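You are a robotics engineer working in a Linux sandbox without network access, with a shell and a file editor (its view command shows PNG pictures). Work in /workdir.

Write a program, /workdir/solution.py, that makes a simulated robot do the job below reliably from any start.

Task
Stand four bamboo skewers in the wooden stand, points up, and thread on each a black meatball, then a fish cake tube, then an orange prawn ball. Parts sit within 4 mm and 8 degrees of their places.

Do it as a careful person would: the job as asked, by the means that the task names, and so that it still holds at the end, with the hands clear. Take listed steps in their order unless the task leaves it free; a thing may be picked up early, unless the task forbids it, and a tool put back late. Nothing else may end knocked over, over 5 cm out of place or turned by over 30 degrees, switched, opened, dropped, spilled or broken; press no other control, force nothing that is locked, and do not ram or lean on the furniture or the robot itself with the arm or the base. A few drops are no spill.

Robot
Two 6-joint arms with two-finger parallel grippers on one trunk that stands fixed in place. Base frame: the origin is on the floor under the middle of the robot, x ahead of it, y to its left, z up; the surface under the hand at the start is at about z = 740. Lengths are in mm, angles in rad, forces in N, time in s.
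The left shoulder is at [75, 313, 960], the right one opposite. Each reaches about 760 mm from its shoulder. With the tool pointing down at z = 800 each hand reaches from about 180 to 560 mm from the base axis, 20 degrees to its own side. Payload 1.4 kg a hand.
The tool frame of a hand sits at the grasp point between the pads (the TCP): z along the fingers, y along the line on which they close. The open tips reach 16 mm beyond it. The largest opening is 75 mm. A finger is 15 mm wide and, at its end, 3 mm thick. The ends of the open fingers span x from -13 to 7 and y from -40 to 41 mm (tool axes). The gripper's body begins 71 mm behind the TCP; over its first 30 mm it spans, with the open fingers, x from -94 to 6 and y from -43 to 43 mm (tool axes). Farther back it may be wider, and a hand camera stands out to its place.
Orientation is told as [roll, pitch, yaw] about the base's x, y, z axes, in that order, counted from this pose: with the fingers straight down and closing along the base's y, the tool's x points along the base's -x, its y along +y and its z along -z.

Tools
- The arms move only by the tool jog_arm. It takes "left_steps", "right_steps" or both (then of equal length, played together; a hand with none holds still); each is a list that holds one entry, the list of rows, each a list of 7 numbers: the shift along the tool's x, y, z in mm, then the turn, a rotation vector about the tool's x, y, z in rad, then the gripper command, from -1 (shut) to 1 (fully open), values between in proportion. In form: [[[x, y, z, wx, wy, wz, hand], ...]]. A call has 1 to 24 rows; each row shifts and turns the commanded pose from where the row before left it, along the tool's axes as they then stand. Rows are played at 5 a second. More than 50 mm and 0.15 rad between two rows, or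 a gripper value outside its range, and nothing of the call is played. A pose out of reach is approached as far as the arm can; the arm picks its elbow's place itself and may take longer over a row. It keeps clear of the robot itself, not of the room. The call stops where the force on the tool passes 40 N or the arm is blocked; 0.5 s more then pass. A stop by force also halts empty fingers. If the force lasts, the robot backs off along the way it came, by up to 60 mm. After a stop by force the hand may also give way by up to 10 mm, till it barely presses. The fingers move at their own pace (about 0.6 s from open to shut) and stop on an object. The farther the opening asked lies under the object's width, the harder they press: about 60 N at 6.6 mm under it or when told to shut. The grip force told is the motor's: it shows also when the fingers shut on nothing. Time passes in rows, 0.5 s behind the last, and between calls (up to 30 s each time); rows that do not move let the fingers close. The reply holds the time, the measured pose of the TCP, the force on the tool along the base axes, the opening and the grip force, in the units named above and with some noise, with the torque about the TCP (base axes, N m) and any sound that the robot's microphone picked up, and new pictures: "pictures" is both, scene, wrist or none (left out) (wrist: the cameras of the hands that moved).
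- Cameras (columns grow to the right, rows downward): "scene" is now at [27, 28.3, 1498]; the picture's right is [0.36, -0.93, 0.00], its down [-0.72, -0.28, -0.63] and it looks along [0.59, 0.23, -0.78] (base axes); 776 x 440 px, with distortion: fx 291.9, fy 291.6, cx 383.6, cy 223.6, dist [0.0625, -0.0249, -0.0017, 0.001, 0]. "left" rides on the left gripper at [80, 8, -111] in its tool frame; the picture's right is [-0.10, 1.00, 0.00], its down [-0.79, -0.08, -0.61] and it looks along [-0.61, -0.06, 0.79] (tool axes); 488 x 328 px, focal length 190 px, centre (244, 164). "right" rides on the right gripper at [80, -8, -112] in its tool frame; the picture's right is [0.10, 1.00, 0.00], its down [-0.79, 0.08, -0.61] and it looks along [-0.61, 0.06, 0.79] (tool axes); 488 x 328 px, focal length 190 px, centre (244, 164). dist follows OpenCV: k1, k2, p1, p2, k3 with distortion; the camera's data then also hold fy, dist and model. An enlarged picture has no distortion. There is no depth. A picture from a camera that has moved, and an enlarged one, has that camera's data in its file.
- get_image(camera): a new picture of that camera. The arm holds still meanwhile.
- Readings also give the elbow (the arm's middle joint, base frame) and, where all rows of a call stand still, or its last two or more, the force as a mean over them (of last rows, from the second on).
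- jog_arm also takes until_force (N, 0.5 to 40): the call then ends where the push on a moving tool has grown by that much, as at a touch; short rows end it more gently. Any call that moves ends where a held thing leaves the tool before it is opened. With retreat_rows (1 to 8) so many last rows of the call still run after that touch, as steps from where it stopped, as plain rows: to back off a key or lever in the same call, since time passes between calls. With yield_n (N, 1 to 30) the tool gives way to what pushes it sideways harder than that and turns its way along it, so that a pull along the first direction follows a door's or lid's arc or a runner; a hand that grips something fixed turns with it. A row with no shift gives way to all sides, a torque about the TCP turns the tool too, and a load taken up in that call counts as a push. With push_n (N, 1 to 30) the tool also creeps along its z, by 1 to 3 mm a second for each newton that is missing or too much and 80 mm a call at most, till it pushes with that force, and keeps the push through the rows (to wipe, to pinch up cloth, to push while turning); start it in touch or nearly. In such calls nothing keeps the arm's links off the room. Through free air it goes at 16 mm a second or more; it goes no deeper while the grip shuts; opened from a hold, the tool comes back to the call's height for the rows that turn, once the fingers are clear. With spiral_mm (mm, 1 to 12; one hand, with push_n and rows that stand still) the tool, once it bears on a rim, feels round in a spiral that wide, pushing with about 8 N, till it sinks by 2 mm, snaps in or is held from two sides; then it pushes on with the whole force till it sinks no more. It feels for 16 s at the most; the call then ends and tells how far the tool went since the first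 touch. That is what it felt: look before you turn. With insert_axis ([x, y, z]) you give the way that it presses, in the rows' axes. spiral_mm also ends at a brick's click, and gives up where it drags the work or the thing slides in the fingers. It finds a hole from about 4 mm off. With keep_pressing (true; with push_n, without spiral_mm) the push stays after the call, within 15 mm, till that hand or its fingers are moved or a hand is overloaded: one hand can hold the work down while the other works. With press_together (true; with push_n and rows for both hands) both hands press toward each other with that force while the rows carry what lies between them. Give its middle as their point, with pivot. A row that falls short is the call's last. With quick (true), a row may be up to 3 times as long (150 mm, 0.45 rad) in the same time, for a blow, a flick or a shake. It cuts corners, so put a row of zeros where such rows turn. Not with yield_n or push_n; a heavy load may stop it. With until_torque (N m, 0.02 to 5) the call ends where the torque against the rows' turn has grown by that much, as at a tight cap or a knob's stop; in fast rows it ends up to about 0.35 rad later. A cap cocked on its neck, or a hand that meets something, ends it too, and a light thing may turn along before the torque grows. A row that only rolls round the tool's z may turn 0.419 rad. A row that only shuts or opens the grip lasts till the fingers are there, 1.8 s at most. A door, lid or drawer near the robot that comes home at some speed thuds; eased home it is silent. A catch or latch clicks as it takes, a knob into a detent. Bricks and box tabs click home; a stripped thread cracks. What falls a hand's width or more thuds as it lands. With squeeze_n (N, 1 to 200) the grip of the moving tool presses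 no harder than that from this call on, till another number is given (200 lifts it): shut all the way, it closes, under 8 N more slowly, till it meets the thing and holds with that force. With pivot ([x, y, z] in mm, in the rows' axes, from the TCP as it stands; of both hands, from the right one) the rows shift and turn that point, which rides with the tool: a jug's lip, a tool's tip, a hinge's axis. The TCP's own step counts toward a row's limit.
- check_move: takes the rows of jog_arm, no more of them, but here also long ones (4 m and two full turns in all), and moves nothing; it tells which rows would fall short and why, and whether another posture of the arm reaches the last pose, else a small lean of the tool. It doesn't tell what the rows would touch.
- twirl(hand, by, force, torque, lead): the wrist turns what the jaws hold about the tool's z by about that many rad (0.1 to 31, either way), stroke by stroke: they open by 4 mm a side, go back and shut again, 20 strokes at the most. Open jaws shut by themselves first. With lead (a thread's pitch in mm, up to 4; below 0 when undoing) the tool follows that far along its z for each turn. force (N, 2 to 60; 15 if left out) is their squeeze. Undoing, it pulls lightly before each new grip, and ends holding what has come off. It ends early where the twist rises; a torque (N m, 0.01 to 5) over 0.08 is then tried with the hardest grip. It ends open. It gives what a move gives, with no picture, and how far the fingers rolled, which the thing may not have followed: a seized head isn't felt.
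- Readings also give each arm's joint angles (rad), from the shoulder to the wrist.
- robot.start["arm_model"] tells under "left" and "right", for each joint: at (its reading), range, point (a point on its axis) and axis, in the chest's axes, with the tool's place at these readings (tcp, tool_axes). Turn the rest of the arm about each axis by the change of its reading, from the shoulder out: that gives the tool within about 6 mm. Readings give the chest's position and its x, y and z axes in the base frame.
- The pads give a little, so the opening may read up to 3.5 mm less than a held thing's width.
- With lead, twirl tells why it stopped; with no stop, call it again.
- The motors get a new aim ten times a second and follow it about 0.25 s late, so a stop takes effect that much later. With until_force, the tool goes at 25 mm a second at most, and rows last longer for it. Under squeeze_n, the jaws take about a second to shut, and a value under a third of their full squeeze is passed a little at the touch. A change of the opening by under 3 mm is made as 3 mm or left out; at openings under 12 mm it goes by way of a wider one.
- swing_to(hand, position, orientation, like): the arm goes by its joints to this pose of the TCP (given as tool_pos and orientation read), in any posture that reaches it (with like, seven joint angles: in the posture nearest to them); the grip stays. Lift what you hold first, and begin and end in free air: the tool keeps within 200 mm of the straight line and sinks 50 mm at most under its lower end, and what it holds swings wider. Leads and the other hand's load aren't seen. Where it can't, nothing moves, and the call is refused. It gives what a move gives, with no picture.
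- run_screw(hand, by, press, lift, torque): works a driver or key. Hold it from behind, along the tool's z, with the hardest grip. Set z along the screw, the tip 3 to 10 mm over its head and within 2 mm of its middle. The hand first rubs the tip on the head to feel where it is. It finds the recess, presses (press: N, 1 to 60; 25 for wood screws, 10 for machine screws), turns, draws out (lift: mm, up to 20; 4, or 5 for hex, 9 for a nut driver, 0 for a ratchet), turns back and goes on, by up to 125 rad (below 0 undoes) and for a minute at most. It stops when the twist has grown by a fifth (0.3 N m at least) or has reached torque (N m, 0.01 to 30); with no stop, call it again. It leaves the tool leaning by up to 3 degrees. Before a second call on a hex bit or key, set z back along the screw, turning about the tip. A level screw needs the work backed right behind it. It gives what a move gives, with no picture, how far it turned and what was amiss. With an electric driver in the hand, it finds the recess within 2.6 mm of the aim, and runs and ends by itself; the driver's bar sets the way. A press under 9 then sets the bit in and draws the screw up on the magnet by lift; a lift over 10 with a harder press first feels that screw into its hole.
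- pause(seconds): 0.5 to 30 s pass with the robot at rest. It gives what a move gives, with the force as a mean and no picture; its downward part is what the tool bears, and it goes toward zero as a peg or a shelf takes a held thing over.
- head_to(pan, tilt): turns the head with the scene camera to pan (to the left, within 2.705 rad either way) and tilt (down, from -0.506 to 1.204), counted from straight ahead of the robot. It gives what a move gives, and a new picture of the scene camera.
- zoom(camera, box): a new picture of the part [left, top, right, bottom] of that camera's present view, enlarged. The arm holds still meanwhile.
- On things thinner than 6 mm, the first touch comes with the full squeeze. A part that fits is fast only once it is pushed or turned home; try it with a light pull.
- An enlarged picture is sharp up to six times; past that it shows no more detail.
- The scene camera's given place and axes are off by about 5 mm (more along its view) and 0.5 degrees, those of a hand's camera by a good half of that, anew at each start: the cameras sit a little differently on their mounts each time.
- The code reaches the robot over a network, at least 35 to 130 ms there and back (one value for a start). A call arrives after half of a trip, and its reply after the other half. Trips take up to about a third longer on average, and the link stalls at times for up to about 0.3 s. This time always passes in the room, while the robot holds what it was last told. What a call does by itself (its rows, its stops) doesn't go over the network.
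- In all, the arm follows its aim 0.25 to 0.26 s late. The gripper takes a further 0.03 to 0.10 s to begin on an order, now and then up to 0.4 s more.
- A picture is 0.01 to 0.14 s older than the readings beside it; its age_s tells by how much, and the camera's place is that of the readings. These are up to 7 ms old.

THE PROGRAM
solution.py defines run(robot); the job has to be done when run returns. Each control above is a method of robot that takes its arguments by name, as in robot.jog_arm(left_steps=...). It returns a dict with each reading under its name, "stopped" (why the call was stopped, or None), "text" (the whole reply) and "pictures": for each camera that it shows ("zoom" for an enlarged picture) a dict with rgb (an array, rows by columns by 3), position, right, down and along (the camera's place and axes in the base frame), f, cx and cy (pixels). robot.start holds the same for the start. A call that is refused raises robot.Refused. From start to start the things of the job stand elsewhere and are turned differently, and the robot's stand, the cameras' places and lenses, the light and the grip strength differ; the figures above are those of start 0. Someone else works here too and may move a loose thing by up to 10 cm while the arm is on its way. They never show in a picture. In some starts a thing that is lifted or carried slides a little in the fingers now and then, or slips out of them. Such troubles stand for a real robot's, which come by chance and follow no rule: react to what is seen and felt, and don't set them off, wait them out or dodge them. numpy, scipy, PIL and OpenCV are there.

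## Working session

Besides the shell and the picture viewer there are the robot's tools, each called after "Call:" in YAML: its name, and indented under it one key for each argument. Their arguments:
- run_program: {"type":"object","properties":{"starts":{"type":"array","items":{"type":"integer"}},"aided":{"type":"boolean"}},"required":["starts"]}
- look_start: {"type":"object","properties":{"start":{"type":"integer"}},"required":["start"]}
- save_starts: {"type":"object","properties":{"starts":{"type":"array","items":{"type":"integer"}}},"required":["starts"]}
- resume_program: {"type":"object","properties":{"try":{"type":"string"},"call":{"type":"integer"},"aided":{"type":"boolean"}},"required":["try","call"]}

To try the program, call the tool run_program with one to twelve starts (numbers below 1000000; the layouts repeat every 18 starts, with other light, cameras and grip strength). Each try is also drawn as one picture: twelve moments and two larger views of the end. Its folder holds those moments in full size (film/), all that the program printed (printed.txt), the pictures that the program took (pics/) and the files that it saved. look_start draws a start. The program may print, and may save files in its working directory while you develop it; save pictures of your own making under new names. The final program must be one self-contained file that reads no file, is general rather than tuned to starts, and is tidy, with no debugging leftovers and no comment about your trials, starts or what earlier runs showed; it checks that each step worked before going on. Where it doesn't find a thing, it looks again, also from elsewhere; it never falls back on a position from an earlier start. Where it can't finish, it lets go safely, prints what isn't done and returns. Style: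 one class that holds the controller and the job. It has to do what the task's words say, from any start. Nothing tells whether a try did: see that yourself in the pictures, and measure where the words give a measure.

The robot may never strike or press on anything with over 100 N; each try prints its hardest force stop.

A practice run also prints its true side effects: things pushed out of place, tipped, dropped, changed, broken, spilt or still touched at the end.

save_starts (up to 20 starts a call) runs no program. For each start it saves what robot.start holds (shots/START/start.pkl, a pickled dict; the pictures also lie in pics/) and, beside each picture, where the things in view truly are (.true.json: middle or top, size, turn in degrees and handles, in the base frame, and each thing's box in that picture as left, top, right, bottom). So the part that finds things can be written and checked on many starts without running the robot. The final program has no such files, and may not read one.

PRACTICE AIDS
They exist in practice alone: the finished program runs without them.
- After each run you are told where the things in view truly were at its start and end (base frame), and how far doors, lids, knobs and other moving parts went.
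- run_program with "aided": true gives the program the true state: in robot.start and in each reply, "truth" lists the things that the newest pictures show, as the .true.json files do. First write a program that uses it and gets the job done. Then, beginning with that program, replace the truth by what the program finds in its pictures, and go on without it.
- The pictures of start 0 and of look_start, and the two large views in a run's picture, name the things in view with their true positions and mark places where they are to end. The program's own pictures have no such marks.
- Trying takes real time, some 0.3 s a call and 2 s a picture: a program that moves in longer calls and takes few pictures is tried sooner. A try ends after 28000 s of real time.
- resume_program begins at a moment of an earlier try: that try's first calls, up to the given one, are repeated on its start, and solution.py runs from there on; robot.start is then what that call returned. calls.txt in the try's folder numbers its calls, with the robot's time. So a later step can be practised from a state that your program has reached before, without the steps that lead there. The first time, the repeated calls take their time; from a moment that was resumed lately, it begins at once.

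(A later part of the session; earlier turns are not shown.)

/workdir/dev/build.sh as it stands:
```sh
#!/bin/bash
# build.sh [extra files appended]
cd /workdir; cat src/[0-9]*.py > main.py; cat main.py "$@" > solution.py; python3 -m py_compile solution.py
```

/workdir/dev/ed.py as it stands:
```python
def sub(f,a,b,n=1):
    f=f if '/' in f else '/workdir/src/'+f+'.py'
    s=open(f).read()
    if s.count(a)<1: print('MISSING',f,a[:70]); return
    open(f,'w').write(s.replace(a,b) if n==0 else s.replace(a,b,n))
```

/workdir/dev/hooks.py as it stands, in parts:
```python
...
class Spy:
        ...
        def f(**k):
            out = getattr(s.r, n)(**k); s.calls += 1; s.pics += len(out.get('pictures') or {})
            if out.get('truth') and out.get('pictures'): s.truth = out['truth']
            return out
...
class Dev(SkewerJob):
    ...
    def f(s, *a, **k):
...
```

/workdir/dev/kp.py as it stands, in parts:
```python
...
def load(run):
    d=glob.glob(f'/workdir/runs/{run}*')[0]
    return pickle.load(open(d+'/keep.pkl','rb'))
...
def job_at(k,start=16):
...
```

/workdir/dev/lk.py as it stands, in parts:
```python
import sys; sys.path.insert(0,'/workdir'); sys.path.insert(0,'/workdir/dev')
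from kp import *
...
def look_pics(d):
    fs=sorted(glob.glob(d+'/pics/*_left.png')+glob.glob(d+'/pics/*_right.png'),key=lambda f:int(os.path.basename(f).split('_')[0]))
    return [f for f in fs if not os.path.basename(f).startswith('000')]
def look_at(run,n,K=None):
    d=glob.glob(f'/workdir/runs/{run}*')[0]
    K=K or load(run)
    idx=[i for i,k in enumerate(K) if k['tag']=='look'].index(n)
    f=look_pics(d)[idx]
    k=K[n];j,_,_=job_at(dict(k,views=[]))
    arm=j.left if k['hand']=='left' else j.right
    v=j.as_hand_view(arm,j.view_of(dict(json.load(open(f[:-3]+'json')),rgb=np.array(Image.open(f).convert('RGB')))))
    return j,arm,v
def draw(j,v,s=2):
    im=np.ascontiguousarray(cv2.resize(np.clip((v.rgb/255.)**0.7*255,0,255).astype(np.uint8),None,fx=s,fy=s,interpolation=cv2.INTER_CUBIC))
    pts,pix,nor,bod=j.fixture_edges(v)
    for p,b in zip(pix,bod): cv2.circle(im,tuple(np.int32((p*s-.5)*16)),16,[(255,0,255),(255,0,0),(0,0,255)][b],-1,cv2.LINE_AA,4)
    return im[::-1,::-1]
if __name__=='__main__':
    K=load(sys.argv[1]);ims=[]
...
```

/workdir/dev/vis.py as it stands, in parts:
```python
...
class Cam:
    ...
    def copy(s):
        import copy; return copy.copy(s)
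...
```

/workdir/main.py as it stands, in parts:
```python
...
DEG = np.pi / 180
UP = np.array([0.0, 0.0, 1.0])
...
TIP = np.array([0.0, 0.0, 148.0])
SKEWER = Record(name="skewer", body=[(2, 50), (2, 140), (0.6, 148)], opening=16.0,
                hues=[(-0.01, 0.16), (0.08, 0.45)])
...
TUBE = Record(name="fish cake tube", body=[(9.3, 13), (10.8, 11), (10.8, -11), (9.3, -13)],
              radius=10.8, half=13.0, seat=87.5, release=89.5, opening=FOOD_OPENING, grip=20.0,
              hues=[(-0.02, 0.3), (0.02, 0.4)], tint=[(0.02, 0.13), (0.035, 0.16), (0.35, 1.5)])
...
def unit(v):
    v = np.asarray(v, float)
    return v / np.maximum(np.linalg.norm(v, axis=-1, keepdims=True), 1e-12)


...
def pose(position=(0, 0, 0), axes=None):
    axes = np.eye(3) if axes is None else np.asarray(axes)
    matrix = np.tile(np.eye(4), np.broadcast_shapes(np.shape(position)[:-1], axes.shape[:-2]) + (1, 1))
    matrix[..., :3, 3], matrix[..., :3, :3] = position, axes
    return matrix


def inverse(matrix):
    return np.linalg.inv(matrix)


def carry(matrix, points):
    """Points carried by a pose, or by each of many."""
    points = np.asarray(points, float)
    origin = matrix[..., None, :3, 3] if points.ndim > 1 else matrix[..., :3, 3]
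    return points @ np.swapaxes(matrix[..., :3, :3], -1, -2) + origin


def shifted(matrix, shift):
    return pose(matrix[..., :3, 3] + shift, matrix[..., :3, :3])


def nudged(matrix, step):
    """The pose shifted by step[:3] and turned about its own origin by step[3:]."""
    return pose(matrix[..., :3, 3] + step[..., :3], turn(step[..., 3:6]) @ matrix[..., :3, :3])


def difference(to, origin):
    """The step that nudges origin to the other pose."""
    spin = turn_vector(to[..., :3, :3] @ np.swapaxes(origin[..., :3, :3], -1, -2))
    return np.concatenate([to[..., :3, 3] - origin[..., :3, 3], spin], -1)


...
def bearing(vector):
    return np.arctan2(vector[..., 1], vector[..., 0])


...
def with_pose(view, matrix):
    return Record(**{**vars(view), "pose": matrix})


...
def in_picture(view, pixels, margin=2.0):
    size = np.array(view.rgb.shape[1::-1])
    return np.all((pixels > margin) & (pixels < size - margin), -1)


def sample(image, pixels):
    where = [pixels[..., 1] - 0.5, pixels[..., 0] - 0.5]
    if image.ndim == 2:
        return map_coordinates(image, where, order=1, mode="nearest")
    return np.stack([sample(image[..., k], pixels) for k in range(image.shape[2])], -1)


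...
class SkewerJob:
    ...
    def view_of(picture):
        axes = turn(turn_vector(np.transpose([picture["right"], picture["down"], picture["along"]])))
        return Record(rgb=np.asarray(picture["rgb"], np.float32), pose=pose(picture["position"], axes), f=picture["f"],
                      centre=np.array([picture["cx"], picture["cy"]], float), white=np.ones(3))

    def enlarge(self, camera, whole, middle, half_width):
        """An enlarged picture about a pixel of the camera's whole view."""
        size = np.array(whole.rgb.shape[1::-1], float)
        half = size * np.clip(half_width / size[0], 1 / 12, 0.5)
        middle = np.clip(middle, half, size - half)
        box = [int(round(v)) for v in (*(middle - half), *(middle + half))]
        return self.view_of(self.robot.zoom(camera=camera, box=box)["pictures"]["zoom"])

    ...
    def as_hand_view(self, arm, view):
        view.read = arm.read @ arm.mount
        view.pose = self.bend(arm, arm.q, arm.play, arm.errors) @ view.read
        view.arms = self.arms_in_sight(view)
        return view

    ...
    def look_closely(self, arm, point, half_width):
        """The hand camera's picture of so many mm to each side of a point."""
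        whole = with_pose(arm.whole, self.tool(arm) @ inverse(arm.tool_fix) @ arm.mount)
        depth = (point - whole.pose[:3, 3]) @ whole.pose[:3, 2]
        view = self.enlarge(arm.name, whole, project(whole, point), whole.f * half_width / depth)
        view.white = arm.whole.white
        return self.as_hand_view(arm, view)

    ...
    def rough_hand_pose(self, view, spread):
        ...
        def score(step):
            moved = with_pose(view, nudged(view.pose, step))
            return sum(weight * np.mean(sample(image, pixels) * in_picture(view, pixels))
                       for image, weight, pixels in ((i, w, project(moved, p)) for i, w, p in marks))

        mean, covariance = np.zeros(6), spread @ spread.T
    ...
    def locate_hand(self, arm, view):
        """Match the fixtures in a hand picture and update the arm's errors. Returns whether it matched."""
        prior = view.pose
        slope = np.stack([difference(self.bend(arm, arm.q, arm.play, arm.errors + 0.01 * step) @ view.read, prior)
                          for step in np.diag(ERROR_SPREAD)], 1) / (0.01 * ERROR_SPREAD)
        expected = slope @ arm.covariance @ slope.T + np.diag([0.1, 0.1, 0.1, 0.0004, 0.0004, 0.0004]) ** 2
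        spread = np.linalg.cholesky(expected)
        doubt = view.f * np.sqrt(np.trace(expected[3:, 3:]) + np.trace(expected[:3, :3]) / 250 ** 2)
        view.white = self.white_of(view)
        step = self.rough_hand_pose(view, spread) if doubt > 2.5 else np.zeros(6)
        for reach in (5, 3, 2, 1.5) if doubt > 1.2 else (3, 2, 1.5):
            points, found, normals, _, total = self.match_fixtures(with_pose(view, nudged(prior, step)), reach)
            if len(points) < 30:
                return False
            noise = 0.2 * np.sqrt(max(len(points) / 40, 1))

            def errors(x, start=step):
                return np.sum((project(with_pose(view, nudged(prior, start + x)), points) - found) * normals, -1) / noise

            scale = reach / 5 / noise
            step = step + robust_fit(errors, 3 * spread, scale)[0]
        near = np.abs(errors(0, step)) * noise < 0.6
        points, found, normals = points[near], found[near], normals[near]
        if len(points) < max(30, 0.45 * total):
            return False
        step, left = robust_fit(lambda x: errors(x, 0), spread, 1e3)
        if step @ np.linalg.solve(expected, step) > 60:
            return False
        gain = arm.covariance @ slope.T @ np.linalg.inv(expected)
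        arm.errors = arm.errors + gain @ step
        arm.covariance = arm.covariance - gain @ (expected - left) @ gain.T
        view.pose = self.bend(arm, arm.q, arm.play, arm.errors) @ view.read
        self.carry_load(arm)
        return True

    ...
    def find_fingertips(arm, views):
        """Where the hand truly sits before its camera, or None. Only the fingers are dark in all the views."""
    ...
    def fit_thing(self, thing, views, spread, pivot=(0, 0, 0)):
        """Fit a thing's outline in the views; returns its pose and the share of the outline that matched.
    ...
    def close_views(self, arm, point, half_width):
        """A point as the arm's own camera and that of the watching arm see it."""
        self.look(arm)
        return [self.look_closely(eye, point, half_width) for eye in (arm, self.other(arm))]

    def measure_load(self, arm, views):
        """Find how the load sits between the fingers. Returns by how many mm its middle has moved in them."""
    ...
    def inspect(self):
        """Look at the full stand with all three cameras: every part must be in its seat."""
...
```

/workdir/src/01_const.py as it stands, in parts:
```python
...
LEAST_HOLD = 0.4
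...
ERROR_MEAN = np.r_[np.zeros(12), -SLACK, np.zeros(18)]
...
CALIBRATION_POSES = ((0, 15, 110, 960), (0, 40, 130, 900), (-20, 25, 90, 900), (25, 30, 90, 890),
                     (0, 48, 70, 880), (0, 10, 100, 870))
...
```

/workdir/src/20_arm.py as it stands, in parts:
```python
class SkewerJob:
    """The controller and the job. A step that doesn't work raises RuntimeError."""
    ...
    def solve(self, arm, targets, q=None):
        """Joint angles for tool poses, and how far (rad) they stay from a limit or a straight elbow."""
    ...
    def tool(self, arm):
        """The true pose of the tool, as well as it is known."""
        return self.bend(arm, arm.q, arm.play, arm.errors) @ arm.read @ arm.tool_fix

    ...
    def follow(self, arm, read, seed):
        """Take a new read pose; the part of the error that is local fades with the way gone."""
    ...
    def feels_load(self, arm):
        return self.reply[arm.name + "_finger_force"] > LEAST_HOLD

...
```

View /tmp/m.png

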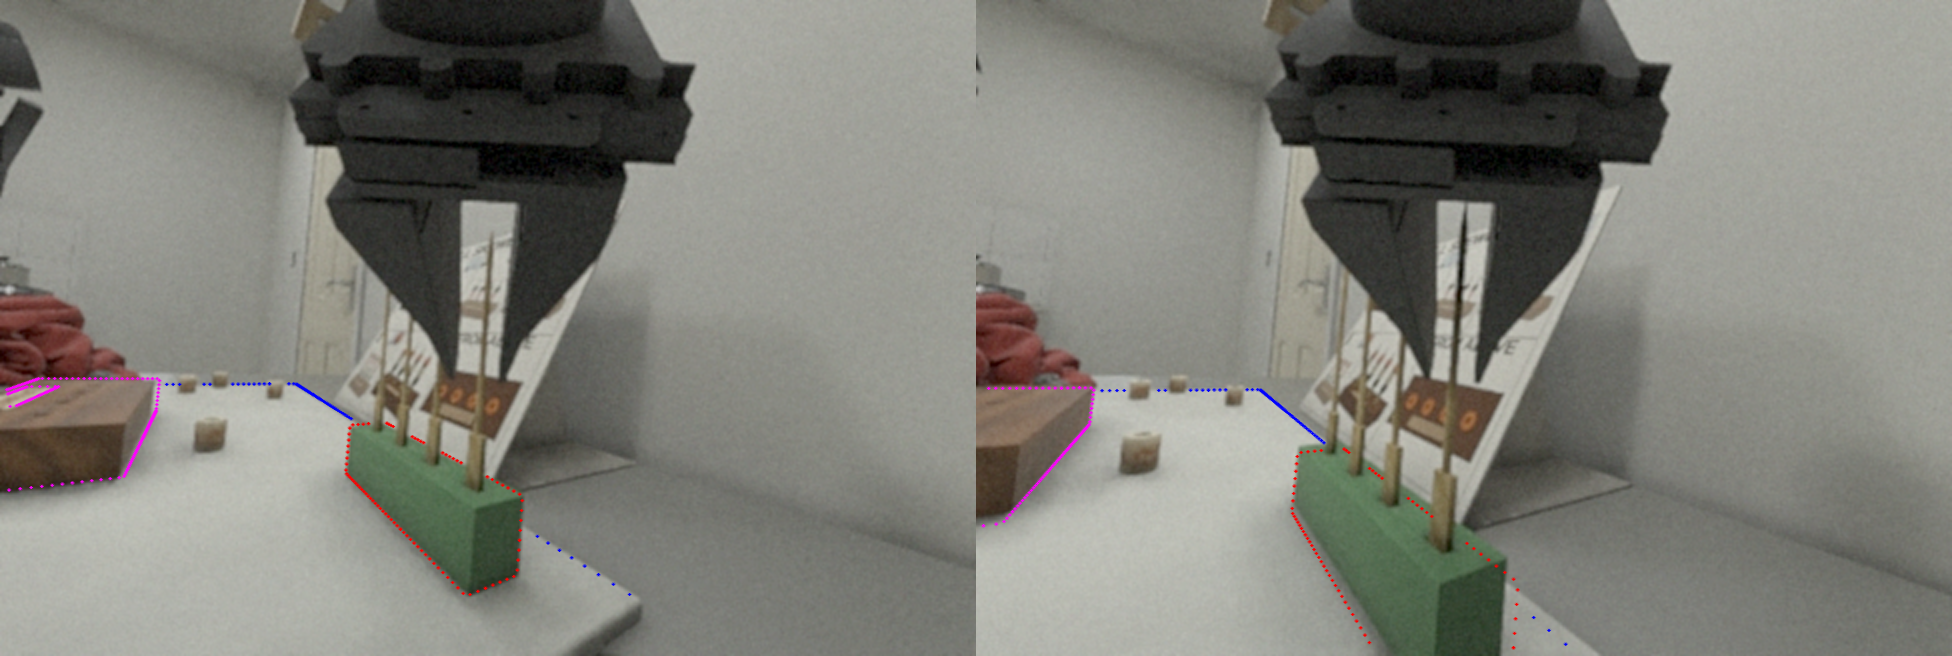

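```bash
cd /workdir && cat > dev/lookstat.py <<'EOF'
import sys,re,glob,numpy as np
tot=fail=0
for d in sorted(sum([glob.glob(f'/workdir/runs/{r}*') for r in sys.argv[1:]],[])):
    L=open(d+'/log.txt').read().splitlines()
    last=max(i for i,l in enumerate(L) if 'calibrate' in l); first=next(i for i in range(last,len(L)) if 'STEP' in L[i])
    out=[];f=[]
    for l in L[first:]:
        m=re.search(r'look#(\d+) (\w+) (\w+) \[(.*?)\] \[(.*?)\]',l)
        if m:
            tot+=1
            e=np.array([float(x) for x in m[4].split()])
            if m[3]=='False': f.append(m[1]+m[2][0]); fail+=1
            elif np.linalg.norm(e)>3: out.append('%s%s:%.1f'%(m[1],m[2][0],np.linalg.norm(e)))
    print(d.split('/')[-1],out,'failed',f)
print(tot,fail)
EOF
python3 dev/lookstat.py 026 027 028 029 030
```

```text
026_start0 [] failed []
026_start16 ['188r:3.9'] failed ['22l', '29r', '31r']
026_start4 [] failed []
026_start6 [] failed ['17r', '19r']
027_start19 [] failed ['18r', '20r']
027_start20 [] failed ['17r', '19r']
027_start21 [] failed ['18r', '20r']
027_start23 ['29r:4.8'] failed ['22l']
027_start25 ['29r:3.3', '176l:3.0'] failed []
027_start26 [] failed []
028_start26 ['19r:3.2'] failed ['21r']
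028_start28 [] failed []
028_start29 ['54r:3.6'] failed ['22l', '29l', '31l']
028_start30 ['22l:7.3'] failed ['190l']
028_start31 [] failed []
028_start32 [] failed ['22r', '48r']
029_start33 [] failed ['17l', '19l', '21l', '24l', '163l']
029_start35 ['22r:4.1'] failed []
029_start36 [] failed []
029_start40 [] failed ['210r']
029_start42 ['16l:3.2'] failed []
029_start45 ['29r:3.9'] failed ['17r', '19r']
030_start37 ['19r:9.8', '67r:3.2'] failed ['17r', '30r']
030_start38 ['17r:3.6'] failed ['19r']
030_start39 [] failed []
030_start41 [] failed ['22l']
030_start43 [] failed []
030_start44 ['17r:3.5'] failed []
2999 31
```

```bash
cd /workdir && cat > dev/relook.py <<'EOF'
import sys; sys.path.insert(0,'/workdir'); sys.path.insert(0,'/workdir/dev')
from lk import *
def replay(run,most=70,cls=None):
    d=glob.glob(f'/workdir/runs/{run}*')[0];K=load(run);pics=look_pics(d)
    for k in K: k['views']=[]
    looks=[i for i,k in enumerate(K) if k['tag']=='look'];state={};res=[]
    for idx,n in enumerate(looks[:most]):
        k=K[n];j,_,_=job_at(k)
        if cls: j.__class__=cls
        arm=j.left if k['hand']=='left' else j.right
        q,read,play=arm.q,arm.read,arm.play
        if arm.name in state:
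            arm.errors,arm.covariance,arm.q,arm.read,c=state[arm.name]
            if k['call']-c>12: arm.read=shifted(arm.read,200*UP)
            j.follow(arm,read,q)
        else: arm.errors=ERROR_MEAN.copy()
        arm.q,arm.play=q,play
        f=pics[idx]
        v=j.as_hand_view(arm,j.view_of(dict(json.load(open(f[:-3]+'json')),rgb=np.array(Image.open(f).convert('RGB')))))
        a=j.tool(arm);ok=j.locate_hand(arm,v);e=difference(j.tool(arm),a)
        state[arm.name]=(arm.errors,arm.covariance,arm.q,arm.read,k['call'])
        if arm.calibrated: res.append((n,arm.name[0],ok,np.linalg.norm(e[:3])))
    return res
RUNS='030_start37 028_start30 029_start33 027_start23 029_start45 026_start16 028_start29 027_start20 029_start35 028_start32'.split()
def report(cls=None,runs=RUNS,most=50):
    allr=[]
    for run in runs:
        r=replay(run,most,cls);allr+=r
        print(run,['%d%s:%.1f'%(n,h,e) for n,h,ok,e in r if e>2.8],'failed',['%d%s'%(n,h) for n,h,ok,e in r if not ok],flush=True)
    e=np.array([r[3] for r in allr if r[2]]);print('n',len(allr),'failed',len(allr)-len(e),'rms %.3f median %.3f'%(np.sqrt(np.mean(e**2)),np.median(e)))
if __name__=='__main__': report()
EOF
cat > /tmp/t1.py <<'EOF'
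import sys; sys.path.insert(0,'/workdir'); sys.path.insert(0,'/workdir/dev')
from relook import *
GAP=float(sys.argv[1]);STEP=float(sys.argv[2])
class J(SkewerJob):
    def fixture_edges(self,view):
        points,pixels,normals,bodies=super().fixture_edges(view,STEP)
        way=np.cumsum(np.minimum(np.linalg.norm(np.diff(pixels,axis=0,prepend=0),axis=1),GAP))//GAP
        keep=np.diff(way,prepend=-1)>0
        return points[keep],pixels[keep],normals[keep],bodies[keep]
report(J)
EOF
export OMP_NUM_THREADS=1 OPENBLAS_NUM_THREADS=1; (time python3 dev/relook.py > /tmp/a.txt) 2>&1 | grep real & python3 /tmp/t1.py 3 2 > /tmp/b.txt; wait; cat /tmp/a.txt /tmp/b.txt
```

```text
real	0m49.373s
030_start37 ['19r:10.0'] failed ['17r', '30r']
028_start30 ['22l:11.3', '28l:2.9'] failed []
029_start33 ['24l:3.6'] failed ['17l', '19l', '21l']
027_start23 ['29r:4.6'] failed ['22l']
029_start45 ['29r:3.9'] failed ['17r', '19r']
026_start16 [] failed ['29r', '31r']
028_start29 ['54r:3.5'] failed ['22l', '29l', '31l']
027_start20 [] failed ['17r', '19r']
029_start35 ['22r:4.1'] failed []
028_start32 [] failed ['22r', '48r']
n 380 failed 17 rms 1.221 median 0.436
030_start37 ['19r:5.7'] failed ['17r', '30r']
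028_start30 ['22l:10.2'] failed []
029_start33 ['24l:3.7'] failed ['17l', '19l', '21l']
027_start23 ['29r:4.7'] failed ['22l']
029_start45 ['29r:3.9'] failed ['17r', '19r']
026_start16 [] failed ['22l']
028_start29 ['54r:3.4'] failed ['22l', '29l', '31l']
027_start20 [] failed ['17r', '19r']
029_start35 ['22r:4.0'] failed []
028_start32 [] failed ['22r', '48r']
n 380 failed 16 rms 1.072 median 0.447
```

```bash
cd /workdir && cat > /tmp/t2.py <<'EOF'
import sys; sys.path.insert(0,'/workdir'); sys.path.insert(0,'/workdir/dev')
from relook import *
import inspect,textwrap
src=textwrap.dedent(inspect.getsource(SkewerJob.locate_hand))
src=src.replace("    for reach in (5, 3","    LOG.append('doubt %.1f sd %s rough %s'%(doubt,np.sqrt(np.diag(expected))[:3],step*[1,1,1,57,57,57]))\n    for reach in (5, 3")
src=src.replace("    near = np.abs","        LOG.append(' reach %s n %d/%d %s step %s'%(reach,len(points),total,np.bincount(_),step*[1,1,1,57,57,57]))\n    near = np.abs")
src=src.replace("    if len(points) < max(30","    LOG.append(' near %d %s'%(near.sum(),np.bincount(_[near])))\n    if len(points) < max(30")
src=src.replace("    if step @ np","    LOG.append(' maha %.1f'%(step @ np.linalg.solve(expected, step)))\n    if step @ np")
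LOG=[];exec(src)
class J(SkewerJob):
    def locate_hand(s,arm,v):
        LOG.clear();a=s.tool(arm);ok=locate_hand(s,arm,v)
        if arm.calibrated and (not ok or np.linalg.norm(difference(s.tool(arm),a)[:3])>3): print(arm.name,ok);print('\n'.join(LOG))
        return ok
for r in '030_start37 028_start30 029_start33 029_start45'.split(): print(r);replay(r,20,J)
EOF
python3 /tmp/t2.py
```

```text
030_start37
right False
doubt 3.2 sd [1.12 2.04 2.48] rough [-15.21  -8.01  27.13  -1.92  -3.44  -1.81]
 reach 5 n 192/279 [126  36  30] step [-0.    2.94 16.76 -1.32 -3.02  0.23]
right True
doubt 3.1 sd [1.08 2.   2.32] rough [-10.49 -14.24  14.08  -0.59  -2.28  -0.84]
 reach 5 n 162/226 [67 43 52] step [-0.26  5.63  6.43 -0.61 -0.42 -0.2 ]
 reach 3 n 173/219 [72 38 63] step [ 2.5   8.53  3.25 -0.29 -0.1   0.06]
 reach 2 n 173/218 [67 42 64] step [ 2.57  8.82  3.29 -0.29 -0.07  0.06]
 reach 1.5 n 167/218 [67 39 61] step [ 2.52  8.97  3.42 -0.3  -0.1   0.06]
 near 151 [64 33 54]
 maha 43.3
right False
doubt 0.7 sd [0.43 0.47 0.42] rough [0. 0. 0. 0. 0. 0.]
 reach 3 n 111/132 [ 0 47 64] step [ 4.13  6.38 -5.01  0.3  -0.07  0.13]
 reach 2 n 114/130 [ 0 50 64] step [ 5.62  9.64 -5.87  0.34  0.06  0.13]
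 reach 1.5 n 110/128 [ 0 47 63] step [ 6.04 10.72 -5.91  0.34  0.16  0.11]
 near 104 [ 0 41 63]
 maha 240.3
028_start30
left True
doubt 3.0 sd [1.6  1.78 1.51] rough [ 1.1  13.87 -2.5  -7.41 -0.55 -0.64]
 reach 5 n 60/122 [49  0 11] step [  2.05 -10.36  -1.26  -0.42  -0.14  -0.12]
 reach 3 n 78/113 [41  0 37] step [  2.39 -10.72  -1.09  -0.24  -0.02  -0.14]
 reach 2 n 76/113 [39  0 37] step [  2.44 -10.49  -1.13  -0.27  -0.02  -0.18]
 reach 1.5 n 74/111 [37  0 37] step [  2.42 -10.32  -1.17  -0.27  -0.03  -0.18]
 near 72 [35  0 37]
 maha 47.4
029_start33
left False
doubt 2.8 sd [1.74 1.04 1.77] rough [-3.46  1.64  1.19 -0.26 -0.61  0.02]
left False
doubt 2.6 sd [1.6  1.25 1.6 ] rough [ -8.34 -12.81  -2.64   3.89  -6.88   0.03]
 reach 5 n 37/58 [30  0  7] step [-14.57 -14.07 -17.45   3.03  -8.67   0.48]
 reach 3 n 55/157 [43  0 12] step [-21.73 -15.53 -25.74   2.69  -9.79   1.14]
 reach 2 n 39/217 [34  0  5] step [-28.66 -19.57 -25.69   2.97 -10.21   1.85]
 reach 1.5 n 37/248 [30  2  5] step [-31.98 -17.16 -25.87   2.98 -10.26   2.1 ]
 near 19 [14  2  3]
left False
doubt 2.7 sd [1.92 1.42 1.54] rough [20.34 12.75 36.27  5.4  -1.38 -2.8 ]
left True
doubt 3.1 sd [1.82 2.06 1.57] rough [ 14.05  22.46 -10.9   -7.33   3.6   -1.42]
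 reach 5 n 146/171 [135   0  11] step [11.16  9.24 -2.89 -2.04  2.85 -1.1 ]
 reach 3 n 146/151 [146] step [ 4.19  4.59 -3.17 -0.77  0.75 -0.67]
 reach 2 n 145/173 [145] step [ 2.38  3.29 -3.07 -0.41  0.24 -0.5 ]
 reach 1.5 n 145/172 [145] step [ 2.    3.07 -3.06 -0.35  0.15 -0.45]
 near 122 [122]
 maha 9.0
029_start45
right False
doubt 2.6 sd [1.34 1.4  1.59] rough [-16.82  -3.42  -0.32   8.23   3.36  -0.53]
right False
doubt 2.7 sd [1.44 1.48 1.66] rough [ -4.04   2.54 -12.84   1.55   1.15   0.59]
right True
doubt 2.3 sd [1.01 1.38 1.8 ] rough [0. 0. 0. 0. 0. 0.]
 reach 5 n 234/241 [84 88 62] step [-1.27  1.09 -3.55  0.02  0.13 -0.26]
 reach 3 n 234/240 [84 89 61] step [-1.29  1.13 -3.64  0.02  0.1  -0.26]
 reach 2 n 235/240 [84 89 62] step [-1.23  1.12 -3.66  0.02  0.1  -0.25]
 reach 1.5 n 235/240 [84 89 62] step [-1.2   1.11 -3.67  0.03  0.11 -0.25]
 near 230 [82 88 60]
 maha 11.4
```

```bash
cd /workdir && python3 - <<'EOF'
import sys; sys.path.insert(0,'dev')
from ed import sub
sub('30_see','''            moved = with_pose(view, nudged(view.pose, step))
            return sum(weight * np.mean(sample(image, pixels) * in_picture(view, pixels))
                       for image, weight, pixels in ((i, w, project(moved, p)) for i, w, p in marks))
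''','''            moved, total = with_pose(view, nudged(view.pose, step)), -0.004 * np.sum(np.linalg.solve(spread, step) ** 2)
            for image, weight, points in marks:
                pixels = project(moved, points)
                total += weight * np.mean(sample(image, pixels) * in_picture(view, pixels))
            return total
''')
sub('30_see','if doubt > 2.5 else np.zeros(6)','if doubt > 4 else np.zeros(6)')
sub('/workdir/dev/relook.py',"if arm.calibrated: res.append((n,arm.name[0],ok,np.linalg.norm(e[:3])))","if arm.calibrated or not ok: res.append((n,arm.name[0],ok,np.linalg.norm(e[:3])))")
EOF
dev/build.sh dev/hooks.py; export OMP_NUM_THREADS=1 OPENBLAS_NUM_THREADS=1; python3 dev/relook.py > /tmp/a.txt & python3 /tmp/t1.py 3 2 > /tmp/b.txt; wait; cat /tmp/a.txt /tmp/b.txt
```

```text
030_start37 [] failed []
028_start30 ['22l:3.1'] failed []
029_start33 [] failed ['17l', '21l']
027_start23 ['29r:4.6'] failed ['22l']
029_start45 ['29r:3.9'] failed ['17r', '19r']
026_start16 [] failed ['29r', '31r']
028_start29 ['54r:3.5'] failed ['29l', '31l']
027_start20 [] failed []
029_start35 ['22r:4.1'] failed []
028_start32 ['22r:3.3'] failed ['48r']
n 380 failed 10 rms 0.888 median 0.421
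030_start37 [] failed []
028_start30 ['22l:2.8'] failed []
029_start33 [] failed ['17l', '21l']
027_start23 ['29r:4.8'] failed ['22l']
029_start45 ['29r:3.0'] failed ['19r']
026_start16 [] failed []
028_start29 ['54r:3.4'] failed ['29l', '31l']
027_start20 [] failed []
029_start35 ['22r:4.0'] failed []
028_start32 ['22r:3.4'] failed ['48r']
n 380 failed 7 rms 0.869 median 0.450
```

```bash
cd /workdir && python3 - <<'EOF'
import sys; sys.path.insert(0,'dev')
from lk import *
ims=[]
for run,n in (('029_start33',17),('027_start23',22),('029_start45',19),('028_start29',29),('028_start32',48),('027_start23',29)):
    j,arm,v=look_at(run,n);ims.append(cv2.resize(draw(j,v),None,fx=.66,fy=.66,interpolation=cv2.INTER_AREA))
cv2.imwrite('/tmp/m.png',np.vstack([np.hstack(ims[:3]),np.hstack(ims[3:])])[...,::-1])
EOF
```

```text
(no output)
```

View /tmp/m.png

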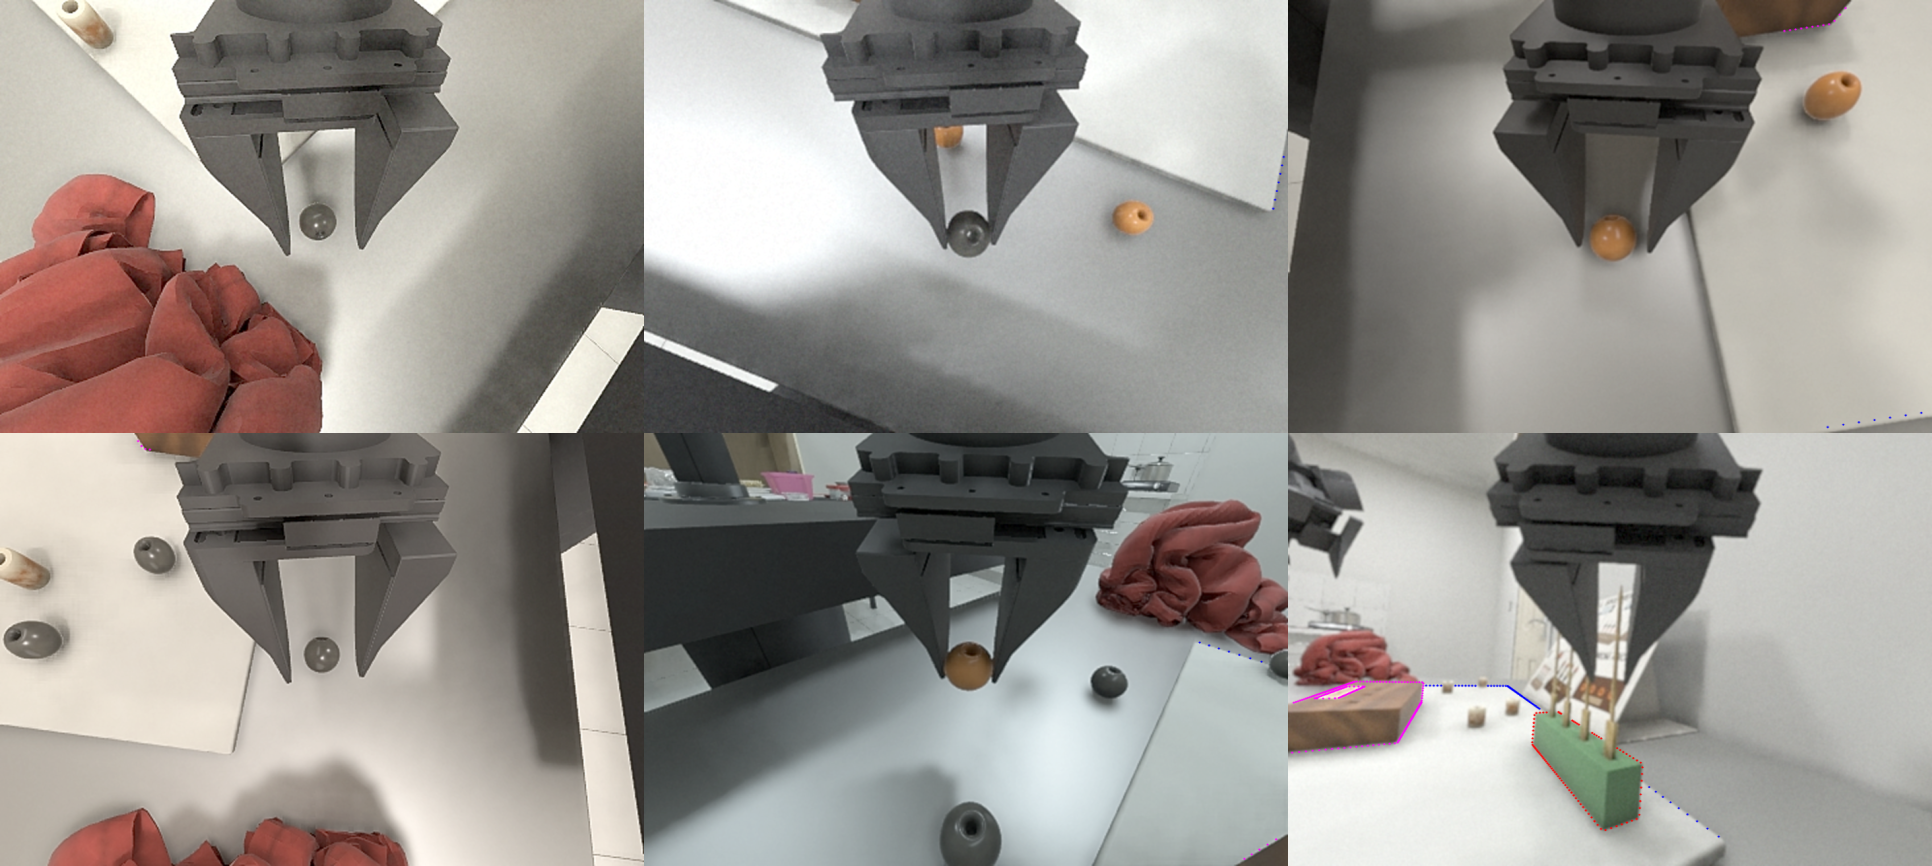

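```bash
cd /workdir && cat > /tmp/t3.py <<'EOF'
import sys; sys.path.insert(0,'/workdir'); sys.path.insert(0,'/workdir/dev')
from kp import *
REP=int(sys.argv[1])
class J(SkewerJob):
    def outline(self,view,thing,place):
        points,outward=super().outline(view,thing,place)
        if thing.kind is SKEWER:
            n=np.where(np.abs(outward@place[:3,2])>0.6,REP,1)
            return np.repeat(points,n,0),np.repeat(outward,n,0)
        return points,outward
res={}
for run in '030_start37 030_start38 030_start39 029_start45 028_start28 029_start40 030_start44'.split():
    K=load(run)
    for n,k in enumerate(K):
        if k['tag']!='fit' or k['kind']!='skewer' or not k['held']: continue
        for off in (0,5,-5):
            j,thing,views=job_at(k);j.__class__=J
            thing.pose=k['before']@pose([0,0,off])
            place,share=j.fit_thing(thing,views,k['spread'],k['pivot']-[0,0,off])
            p=carry(place,TIP/2)
            q=min([carry(k['W'],t['centre']) for t in k['truth'] if 'bamboo' in t['name'] and 'centre' in t],key=lambda q:np.linalg.norm(q-p))
            res.setdefault((len(views),off),[]).append([*(p-q),share])
for key,r in res.items():
    r=np.array(r);print(REP,key,len(r),'mean',r.mean(0),'sd',r.std(0),'max',np.abs(r[:,:3]).max(0),'minshare %.2f'%r[:,3].min())
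EOF
export OMP_NUM_THREADS=1 OPENBLAS_NUM_THREADS=1; python3 /tmp/t3.py 1 > /tmp/a.txt & python3 /tmp/t3.py 4 > /tmp/b.txt; wait; cat /tmp/a.txt /tmp/b.txt
```

```text
1 (1, 0) 28 mean [ 2.83  3.11 -0.99  0.92] sd [1.17 1.59 1.36 0.04] max [6.06 7.37 5.84] minshare 0.76
1 (1, 5) 28 mean [2.17 2.51 2.02 0.9 ] sd [1.29 1.66 2.04 0.04] max [5.17 6.51 5.7 ] minshare 0.79
1 (1, -5) 28 mean [ 3.35  3.53 -4.95  0.86] sd [1.42 1.55 2.05 0.07] max [6.99 7.2  9.52] minshare 0.67
1 (2, 0) 78 mean [ 0.37  0.24 -0.47  0.92] sd [0.6  0.45 0.77 0.06] max [2.74 1.96 4.64] minshare 0.65
1 (2, 5) 78 mean [0.44 0.3  2.76 0.85] sd [0.68 0.52 2.13 0.06] max [2.92 1.96 6.26] minshare 0.60
1 (2, -5) 78 mean [ 0.31  0.2  -4.76  0.82] sd [0.55 0.41 1.75 0.04] max [ 1.81  1.05 10.8 ] minshare 0.70
4 (1, 0) 28 mean [ 2.86  3.12 -0.87  0.9 ] sd [1.22 1.6  1.07 0.06] max [6.09 7.41 2.68] minshare 0.63
4 (1, 5) 28 mean [2.07 2.44 1.11 0.89] sd [1.21 1.7  2.73 0.07] max [4.98 6.54 9.85] minshare 0.66
4 (1, -5) 28 mean [ 3.55  3.68 -3.66  0.83] sd [1.42 1.48 2.22 0.11] max [7.12 7.35 7.69] minshare 0.50
4 (2, 0) 78 mean [ 0.34  0.22 -0.39  0.88] sd [0.6  0.43 0.57 0.06] max [2.53 1.74 2.79] minshare 0.67
4 (2, 5) 78 mean [ 0.39  0.27 -0.03  0.86] sd [0.68 0.52 0.99 0.07] max [2.8  2.03 4.91] minshare 0.59
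4 (2, -5) 78 mean [ 0.34  0.2  -2.94  0.78] sd [0.55 0.41 2.68 0.1 ] max [ 1.82  1.09 10.91] minshare 0.58
```

```bash
cd /workdir && cat > /tmp/t3.py <<'EOF'
import sys; sys.path.insert(0,'/workdir'); sys.path.insert(0,'/workdir/dev')
from kp import *
REP=int(sys.argv[1]);AX=float(sys.argv[2])
class J(SkewerJob):
    def outline(self,view,thing,place):
        points,outward=super().outline(view,thing,place)
        if thing.kind is SKEWER:
            n=np.where(np.abs(outward@place[:3,2])>0.6,REP,1)
            return np.repeat(points,n,0),np.repeat(outward,n,0)
        return points,outward
res={}
for run in '030_start37 030_start38 030_start39 029_start45 028_start28 029_start40 030_start44'.split():
    K=load(run)
    for n,k in enumerate(K):
        if k['tag']!='fit' or k['kind']!='skewer' or not k['held'] or len(k['views'])<2: continue
        for off in (0,5,10,-5):
            j,thing,views=job_at(k);j.__class__=J
            thing.pose=k['before']@pose([0,0,off])
            sp=k['spread'].copy();y=unit(sp[:3,1]);a=thing.pose[:3,2]
            sp[:3,:3]=np.transpose([2*np.cross(y,a),0.8*y,AX*a])
            place,share=j.fit_thing(thing,views,sp,k['pivot']-[0,0,off])
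            p=carry(place,TIP/2)
            q=min([carry(k['W'],t['centre']) for t in k['truth'] if 'bamboo' in t['name'] and 'centre' in t],key=lambda q:np.linalg.norm(q-p))
            res.setdefault((len(views),off),[]).append([*(p-q),share])
            if off==0 and abs(p-q)[2]>2: print(run,n,p-q,share)
for key,r in res.items():
    r=np.array(r);print(REP,AX,key,len(r),'mean',r.mean(0),'sd',r.std(0),'max',np.abs(r[:,:3]).max(0),'bad',np.sum(np.abs(r[:,2])>2),'minshare %.2f'%r[:,3].min())
EOF
export OMP_NUM_THREADS=1 OPENBLAS_NUM_THREADS=1; (python3 /tmp/t3.py 1 5; python3 /tmp/t3.py 3 4 )> /tmp/a.txt & (python3 /tmp/t3.py 4 5; python3 /tmp/t3.py 2 6) > /tmp/b.txt; wait; cat /tmp/a.txt /tmp/b.txt
```

```text
1 5.0 (2, 0) 78 mean [ 0.36  0.23 -0.36  0.92] sd [0.58 0.42 0.51 0.05] max [2.08 1.29 1.76] bad 0 minshare 0.64
1 5.0 (2, 5) 78 mean [ 0.39  0.26 -0.26  0.92] sd [0.68 0.5  0.55 0.05] max [2.97 2.09 1.67] bad 0 minshare 0.71
1 5.0 (2, 10) 78 mean [0.52 0.36 6.56 0.78] sd [0.73 0.56 3.86 0.09] max [ 3.15  2.18 12.02] bad 63 minshare 0.55
1 5.0 (2, -5) 78 mean [ 0.35  0.23 -1.72  0.89] sd [0.62 0.46 2.49 0.06] max [ 2.91  1.98 11.16] bad 19 minshare 0.68
3 4.0 (2, 0) 78 mean [ 0.37  0.24 -0.36  0.89] sd [0.63 0.45 0.5  0.06] max [2.61 1.69 1.76] bad 0 minshare 0.68
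3 4.0 (2, 5) 78 mean [ 0.38  0.25 -0.34  0.89] sd [0.68 0.5  0.51 0.05] max [2.96 2.15 1.76] bad 0 minshare 0.70
3 4.0 (2, 10) 78 mean [0.51 0.34 4.75 0.73] sd [0.75 0.56 4.5  0.12] max [ 3.09  2.18 12.26] bad 47 minshare 0.48
3 4.0 (2, -5) 78 mean [ 0.37  0.26 -1.17  0.86] sd [0.67 0.49 2.06 0.08] max [ 2.73  1.97 11.  ] bad 11 minshare 0.65
4 5.0 (2, 0) 78 mean [ 0.36  0.23 -0.35  0.88] sd [0.63 0.45 0.5  0.06] max [2.47 1.51 1.75] bad 0 minshare 0.69
4 5.0 (2, 5) 78 mean [ 0.38  0.25 -0.36  0.87] sd [0.68 0.5  0.51 0.06] max [2.9  2.17 1.74] bad 0 minshare 0.69
4 5.0 (2, 10) 78 mean [0.42 0.29 0.89 0.82] sd [0.71 0.55 2.47 0.1 ] max [3.06 2.21 9.3 ] bad 15 minshare 0.51
4 5.0 (2, -5) 78 mean [ 0.37  0.25 -0.78  0.86] sd [0.66 0.49 1.44 0.08] max [ 2.71  1.99 10.83] bad 6 minshare 0.64
2 6.0 (2, 0) 78 mean [ 0.37  0.24 -0.35  0.9 ] sd [0.63 0.46 0.51 0.06] max [2.66 1.82 1.74] bad 0 minshare 0.65
2 6.0 (2, 5) 78 mean [ 0.4   0.27 -0.36  0.9 ] sd [0.68 0.51 0.52 0.06] max [2.97 2.11 1.74] bad 0 minshare 0.61
2 6.0 (2, 10) 78 mean [0.46 0.32 1.64 0.84] sd [0.73 0.55 3.24 0.09] max [ 3.07  2.15 12.04] bad 22 minshare 0.62
2 6.0 (2, -5) 78 mean [ 0.37  0.25 -0.83  0.89] sd [0.66 0.49 1.55 0.07] max [ 2.74  1.96 10.83] bad 6 minshare 0.63
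```

```bash
cd /workdir && export OMP_NUM_THREADS=1 OPENBLAS_NUM_THREADS=1; (python3 /tmp/t3.py 1 8; python3 /tmp/t3.py 2 8 )> /tmp/a.txt & (python3 /tmp/t3.py 1 12; python3 /tmp/t3.py 3 8) > /tmp/b.txt; wait; cat /tmp/a.txt /tmp/b.txt
```

```text
1 8.0 (2, 0) 78 mean [ 0.38  0.25 -0.36  0.92] sd [0.61 0.44 0.51 0.06] max [2.24 1.39 1.76] bad 0 minshare 0.66
1 8.0 (2, 5) 78 mean [ 0.41  0.28 -0.35  0.92] sd [0.68 0.51 0.52 0.06] max [2.97 2.09 1.76] bad 0 minshare 0.64
1 8.0 (2, 10) 78 mean [0.46 0.31 1.94 0.87] sd [0.73 0.53 3.59 0.09] max [ 3.06  2.13 12.02] bad 24 minshare 0.61
1 8.0 (2, -5) 78 mean [ 0.39  0.26 -0.77  0.91] sd [0.66 0.49 1.26 0.06] max [2.79 1.99 7.04] bad 6 minshare 0.66
2 8.0 (2, 0) 78 mean [ 0.37  0.24 -0.35  0.9 ] sd [0.63 0.46 0.51 0.05] max [2.66 1.88 1.75] bad 0 minshare 0.66
2 8.0 (2, 5) 78 mean [ 0.4   0.27 -0.38  0.9 ] sd [0.68 0.51 0.51 0.06] max [2.94 2.11 1.75] bad 0 minshare 0.64
2 8.0 (2, 10) 78 mean [0.46 0.33 0.54 0.86] sd [0.74 0.55 2.15 0.08] max [3.06 2.19 8.54] bad 16 minshare 0.65
2 8.0 (2, -5) 78 mean [ 0.38  0.26 -0.59  0.89] sd [0.66 0.49 0.81 0.06] max [2.76 1.99 4.31] bad 4 minshare 0.66
1 12.0 (2, 0) 78 mean [ 0.39  0.26 -0.36  0.92] sd [0.63 0.47 0.51 0.06] max [2.76 1.97 1.73] bad 0 minshare 0.65
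1 12.0 (2, 5) 78 mean [ 0.41  0.28 -0.38  0.92] sd [0.68 0.52 0.52 0.06] max [2.87 2.09 1.76] bad 0 minshare 0.63
1 12.0 (2, 10) 78 mean [0.49 0.35 0.43 0.89] sd [0.75 0.57 2.05 0.07] max [3.05 2.13 8.68] bad 14 minshare 0.68
1 12.0 (2, -5) 78 mean [ 0.36  0.23 -0.57  0.92] sd [0.6  0.45 0.81 0.05] max [2.76 1.98 4.29] bad 4 minshare 0.67
3 8.0 (2, 0) 78 mean [ 0.38  0.25 -0.35  0.88] sd [0.63 0.46 0.51 0.07] max [2.59 1.81 1.84] bad 0 minshare 0.65
3 8.0 (2, 5) 78 mean [ 0.4   0.28 -0.39  0.88] sd [0.69 0.52 0.51 0.06] max [2.92 2.15 1.76] bad 0 minshare 0.62
3 8.0 (2, 10) 78 mean [0.42 0.29 0.31 0.84] sd [0.71 0.53 2.04 0.08] max [3.05 2.17 8.48] bad 14 minshare 0.57
3 8.0 (2, -5) 78 mean [ 0.37  0.25 -0.58  0.88] sd [0.67 0.49 0.8  0.06] max [2.75 1.97 4.23] bad 4 minshare 0.66
```

```bash
cd /workdir && python3 - <<'EOF'
import sys; sys.path.insert(0,'dev')
from ed import sub
sub('20_arm','''        return self.reply[arm.name + "_finger_force"] > LEAST_HOLD
''','''        return self.reply[arm.name + "_finger_force"] > LEAST_HOLD and arm.width > 1.0
''')
sub('20_arm','return self.feels_load(arm) and arm.width > 1.0','return self.feels_load(arm)')
sub('20_arm','        arm.aside = pose(','        arm.finger_views = []\n        arm.aside = pose(')
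sub('60_handle','''        """Find how the load sits between the fingers. Returns by how many mm its middle has moved in them."""
        thing, axes = arm.load, self.tool(arm)[:3, :3]
        spread = np.zeros((6, 6))
        spread[:3, :3] = axes * [2.0, 0.8, 2.0]
        if thing.kind is SKEWER:
            spread[3:, 3:] = np.transpose([axes[:, 1] * 3, np.cross(axes[:, 1], thing.pose[:3, 2]), thing.pose[:3, 2] * 3]) * DEG
        elif thing.kind is TUBE:
            spread[3:, 3] = axes[:, 1] * 5 * DEG
''','''        """Find how the load sits between the fingers, in which it may have slid or turned."""
        thing, side = arm.load, self.tool(arm)[:3, 1]
        across = unit(np.cross(side, thing.pose[:3, 2]))
        axes = np.transpose([across, side, np.cross(across, side)])
        shifts, turns = ((2, 0.8, 10), (1, 3, 3)) if thing.kind is SKEWER else ((2, 0.8, 2), (0, 5 * (thing.kind is TUBE), 0))
        spread = block_diag(axes * shifts, axes * turns * DEG)
''')
sub('00_head','from scipy.ndimage','from scipy.linalg import block_diag\nfrom scipy.ndimage')
sub('60_handle','''        moved = np.linalg.norm(place[:3, 3] - thing.pose[:3, 3])
        thing.pose, arm.hold = place, inverse(self.tool(arm)) @ place
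        return moved

    def check_load(self, arm):
        half_width = 110 if arm.load.kind is SKEWER else 35
        middle = carry(arm.load.pose, TIP / 2 if arm.load.kind is SKEWER else np.zeros(3))
        self.measure_load(arm, [self.look_closely(arm, middle, half_width)])
''','''        thing.pose, arm.hold = place, inverse(self.tool(arm)) @ place

    def check_load(self, arm):
        """Make sure that a hand still has its load: a skewer by the hard grip on it, food by a picture."""
        if arm.load.kind is not SKEWER:
            self.measure_load(arm, [self.look_closely(arm, arm.load.pose[:3, 3], 35)])
        elif not self.feels_load(arm):
            raise RuntimeError(f"the skewer is no longer in the {arm.name} hand")
''')
sub('50_ready','''        ahead, matches, close_views = bearing(self.stand[:3, 3] - arm.points[0]), 0, []
        for swing, tilt, distance, height in CALIBRATION_POSES:
''','''        ahead, matches = bearing(self.stand[:3, 3] - arm.points[0]), 0
        for swing, tilt, distance, height in self.random.normal(CALIBRATION_POSES, (3, 2, 5, 0)):
''')
sub('50_ready','''                close_views.append(self.enlarge(arm.name, arm.whole, project(with_pose(arm.whole, arm.mount), np.zeros(3)), 80))
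        tool_fix = self.find_fingertips(arm, close_views) if matches >= 3 else None
''','''                arm.finger_views.append(self.enlarge(arm.name, arm.whole, project(with_pose(arm.whole, arm.mount), np.zeros(3)), 80))
        tool_fix = self.find_fingertips(arm, arm.finger_views) if matches >= 3 else None
''')
sub('50_ready','arm.tool_fix, arm.calibrated = tool_fix, True','arm.tool_fix, arm.calibrated, arm.finger_views = tool_fix, True, []')
EOF
grep -n "measure_load" src/*.py; dev/build.sh dev/hooks.py; python3 - <<'EOF'
import pickle,numpy as np
s=pickle.load(open('/workdir/shots/0/start.pkl','rb'))
print(np.degrees(s['arm_model']['left']['range']).round(0))
EOF
grep -B3 -A3 TEXT runs/030_start44/log.txt | cut -c1-160
```

```text
src/60_handle.py:57:    def measure_load(self, arm, views):
src/60_handle.py:75:            self.measure_load(arm, [self.look_closely(arm, arm.load.pose[:3, 3], 35)])
src/60_handle.py:120:            self.measure_load(arm, self.close_views(arm, carry(skewer.pose, TIP / 2), 115))
src/60_handle.py:123:            self.measure_load(arm, self.close_views(arm, carry(skewer.pose, TIP / 2), 115))
src/60_handle.py:284:        self.measure_load(arm, views)
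src/60_handle.py:323:        self.measure_load(arm, self.close_views(arm, part.pose[:3, 3], 50))
[[-148.  173.]
 [ -88.  118.]
 [   0.    0.]
 [   2.  175.]
 [ -88.   88.]
 [   2.  178.]
 [-118.  118.]]
 413.7 c360     drive left 1 dq [ 0  0  0  9 -7  0] err [-0.2 -1.3  0.9 -1.3  1.   4.3] [ 0.1  -0.01  0.27] F [0.8, 0.2, 0.7] w 39.1 0.0 
 413.7 c360     = True
 414.6 c361    opening left 27.5 () -> 27.0 0.2 
 415.5 c362    TEXT stopped in row 1 (left hand): the held thing left the tool; the commanded pose is now the measured one
 415.5 c362    opening left 24.9 () -> 24.5 1.6 stopped in row 1 (left hand): the held thing left the tool; the commanded pose is now the measured one
 415.5 c362   glide left P[297.6  82.1 806. ] z[ 0.23  0.45 -0.87] 8
 417.7 c363    drive left 6 dq [ -42 -136   51   65   21  -39] err [ 2.8  1.2 -4.9  2.5 -6.2 -5.1] [-0.71 -1.92 -0.21] F [1.5, -4.9, -2.2] w 24.5 1.9 
```

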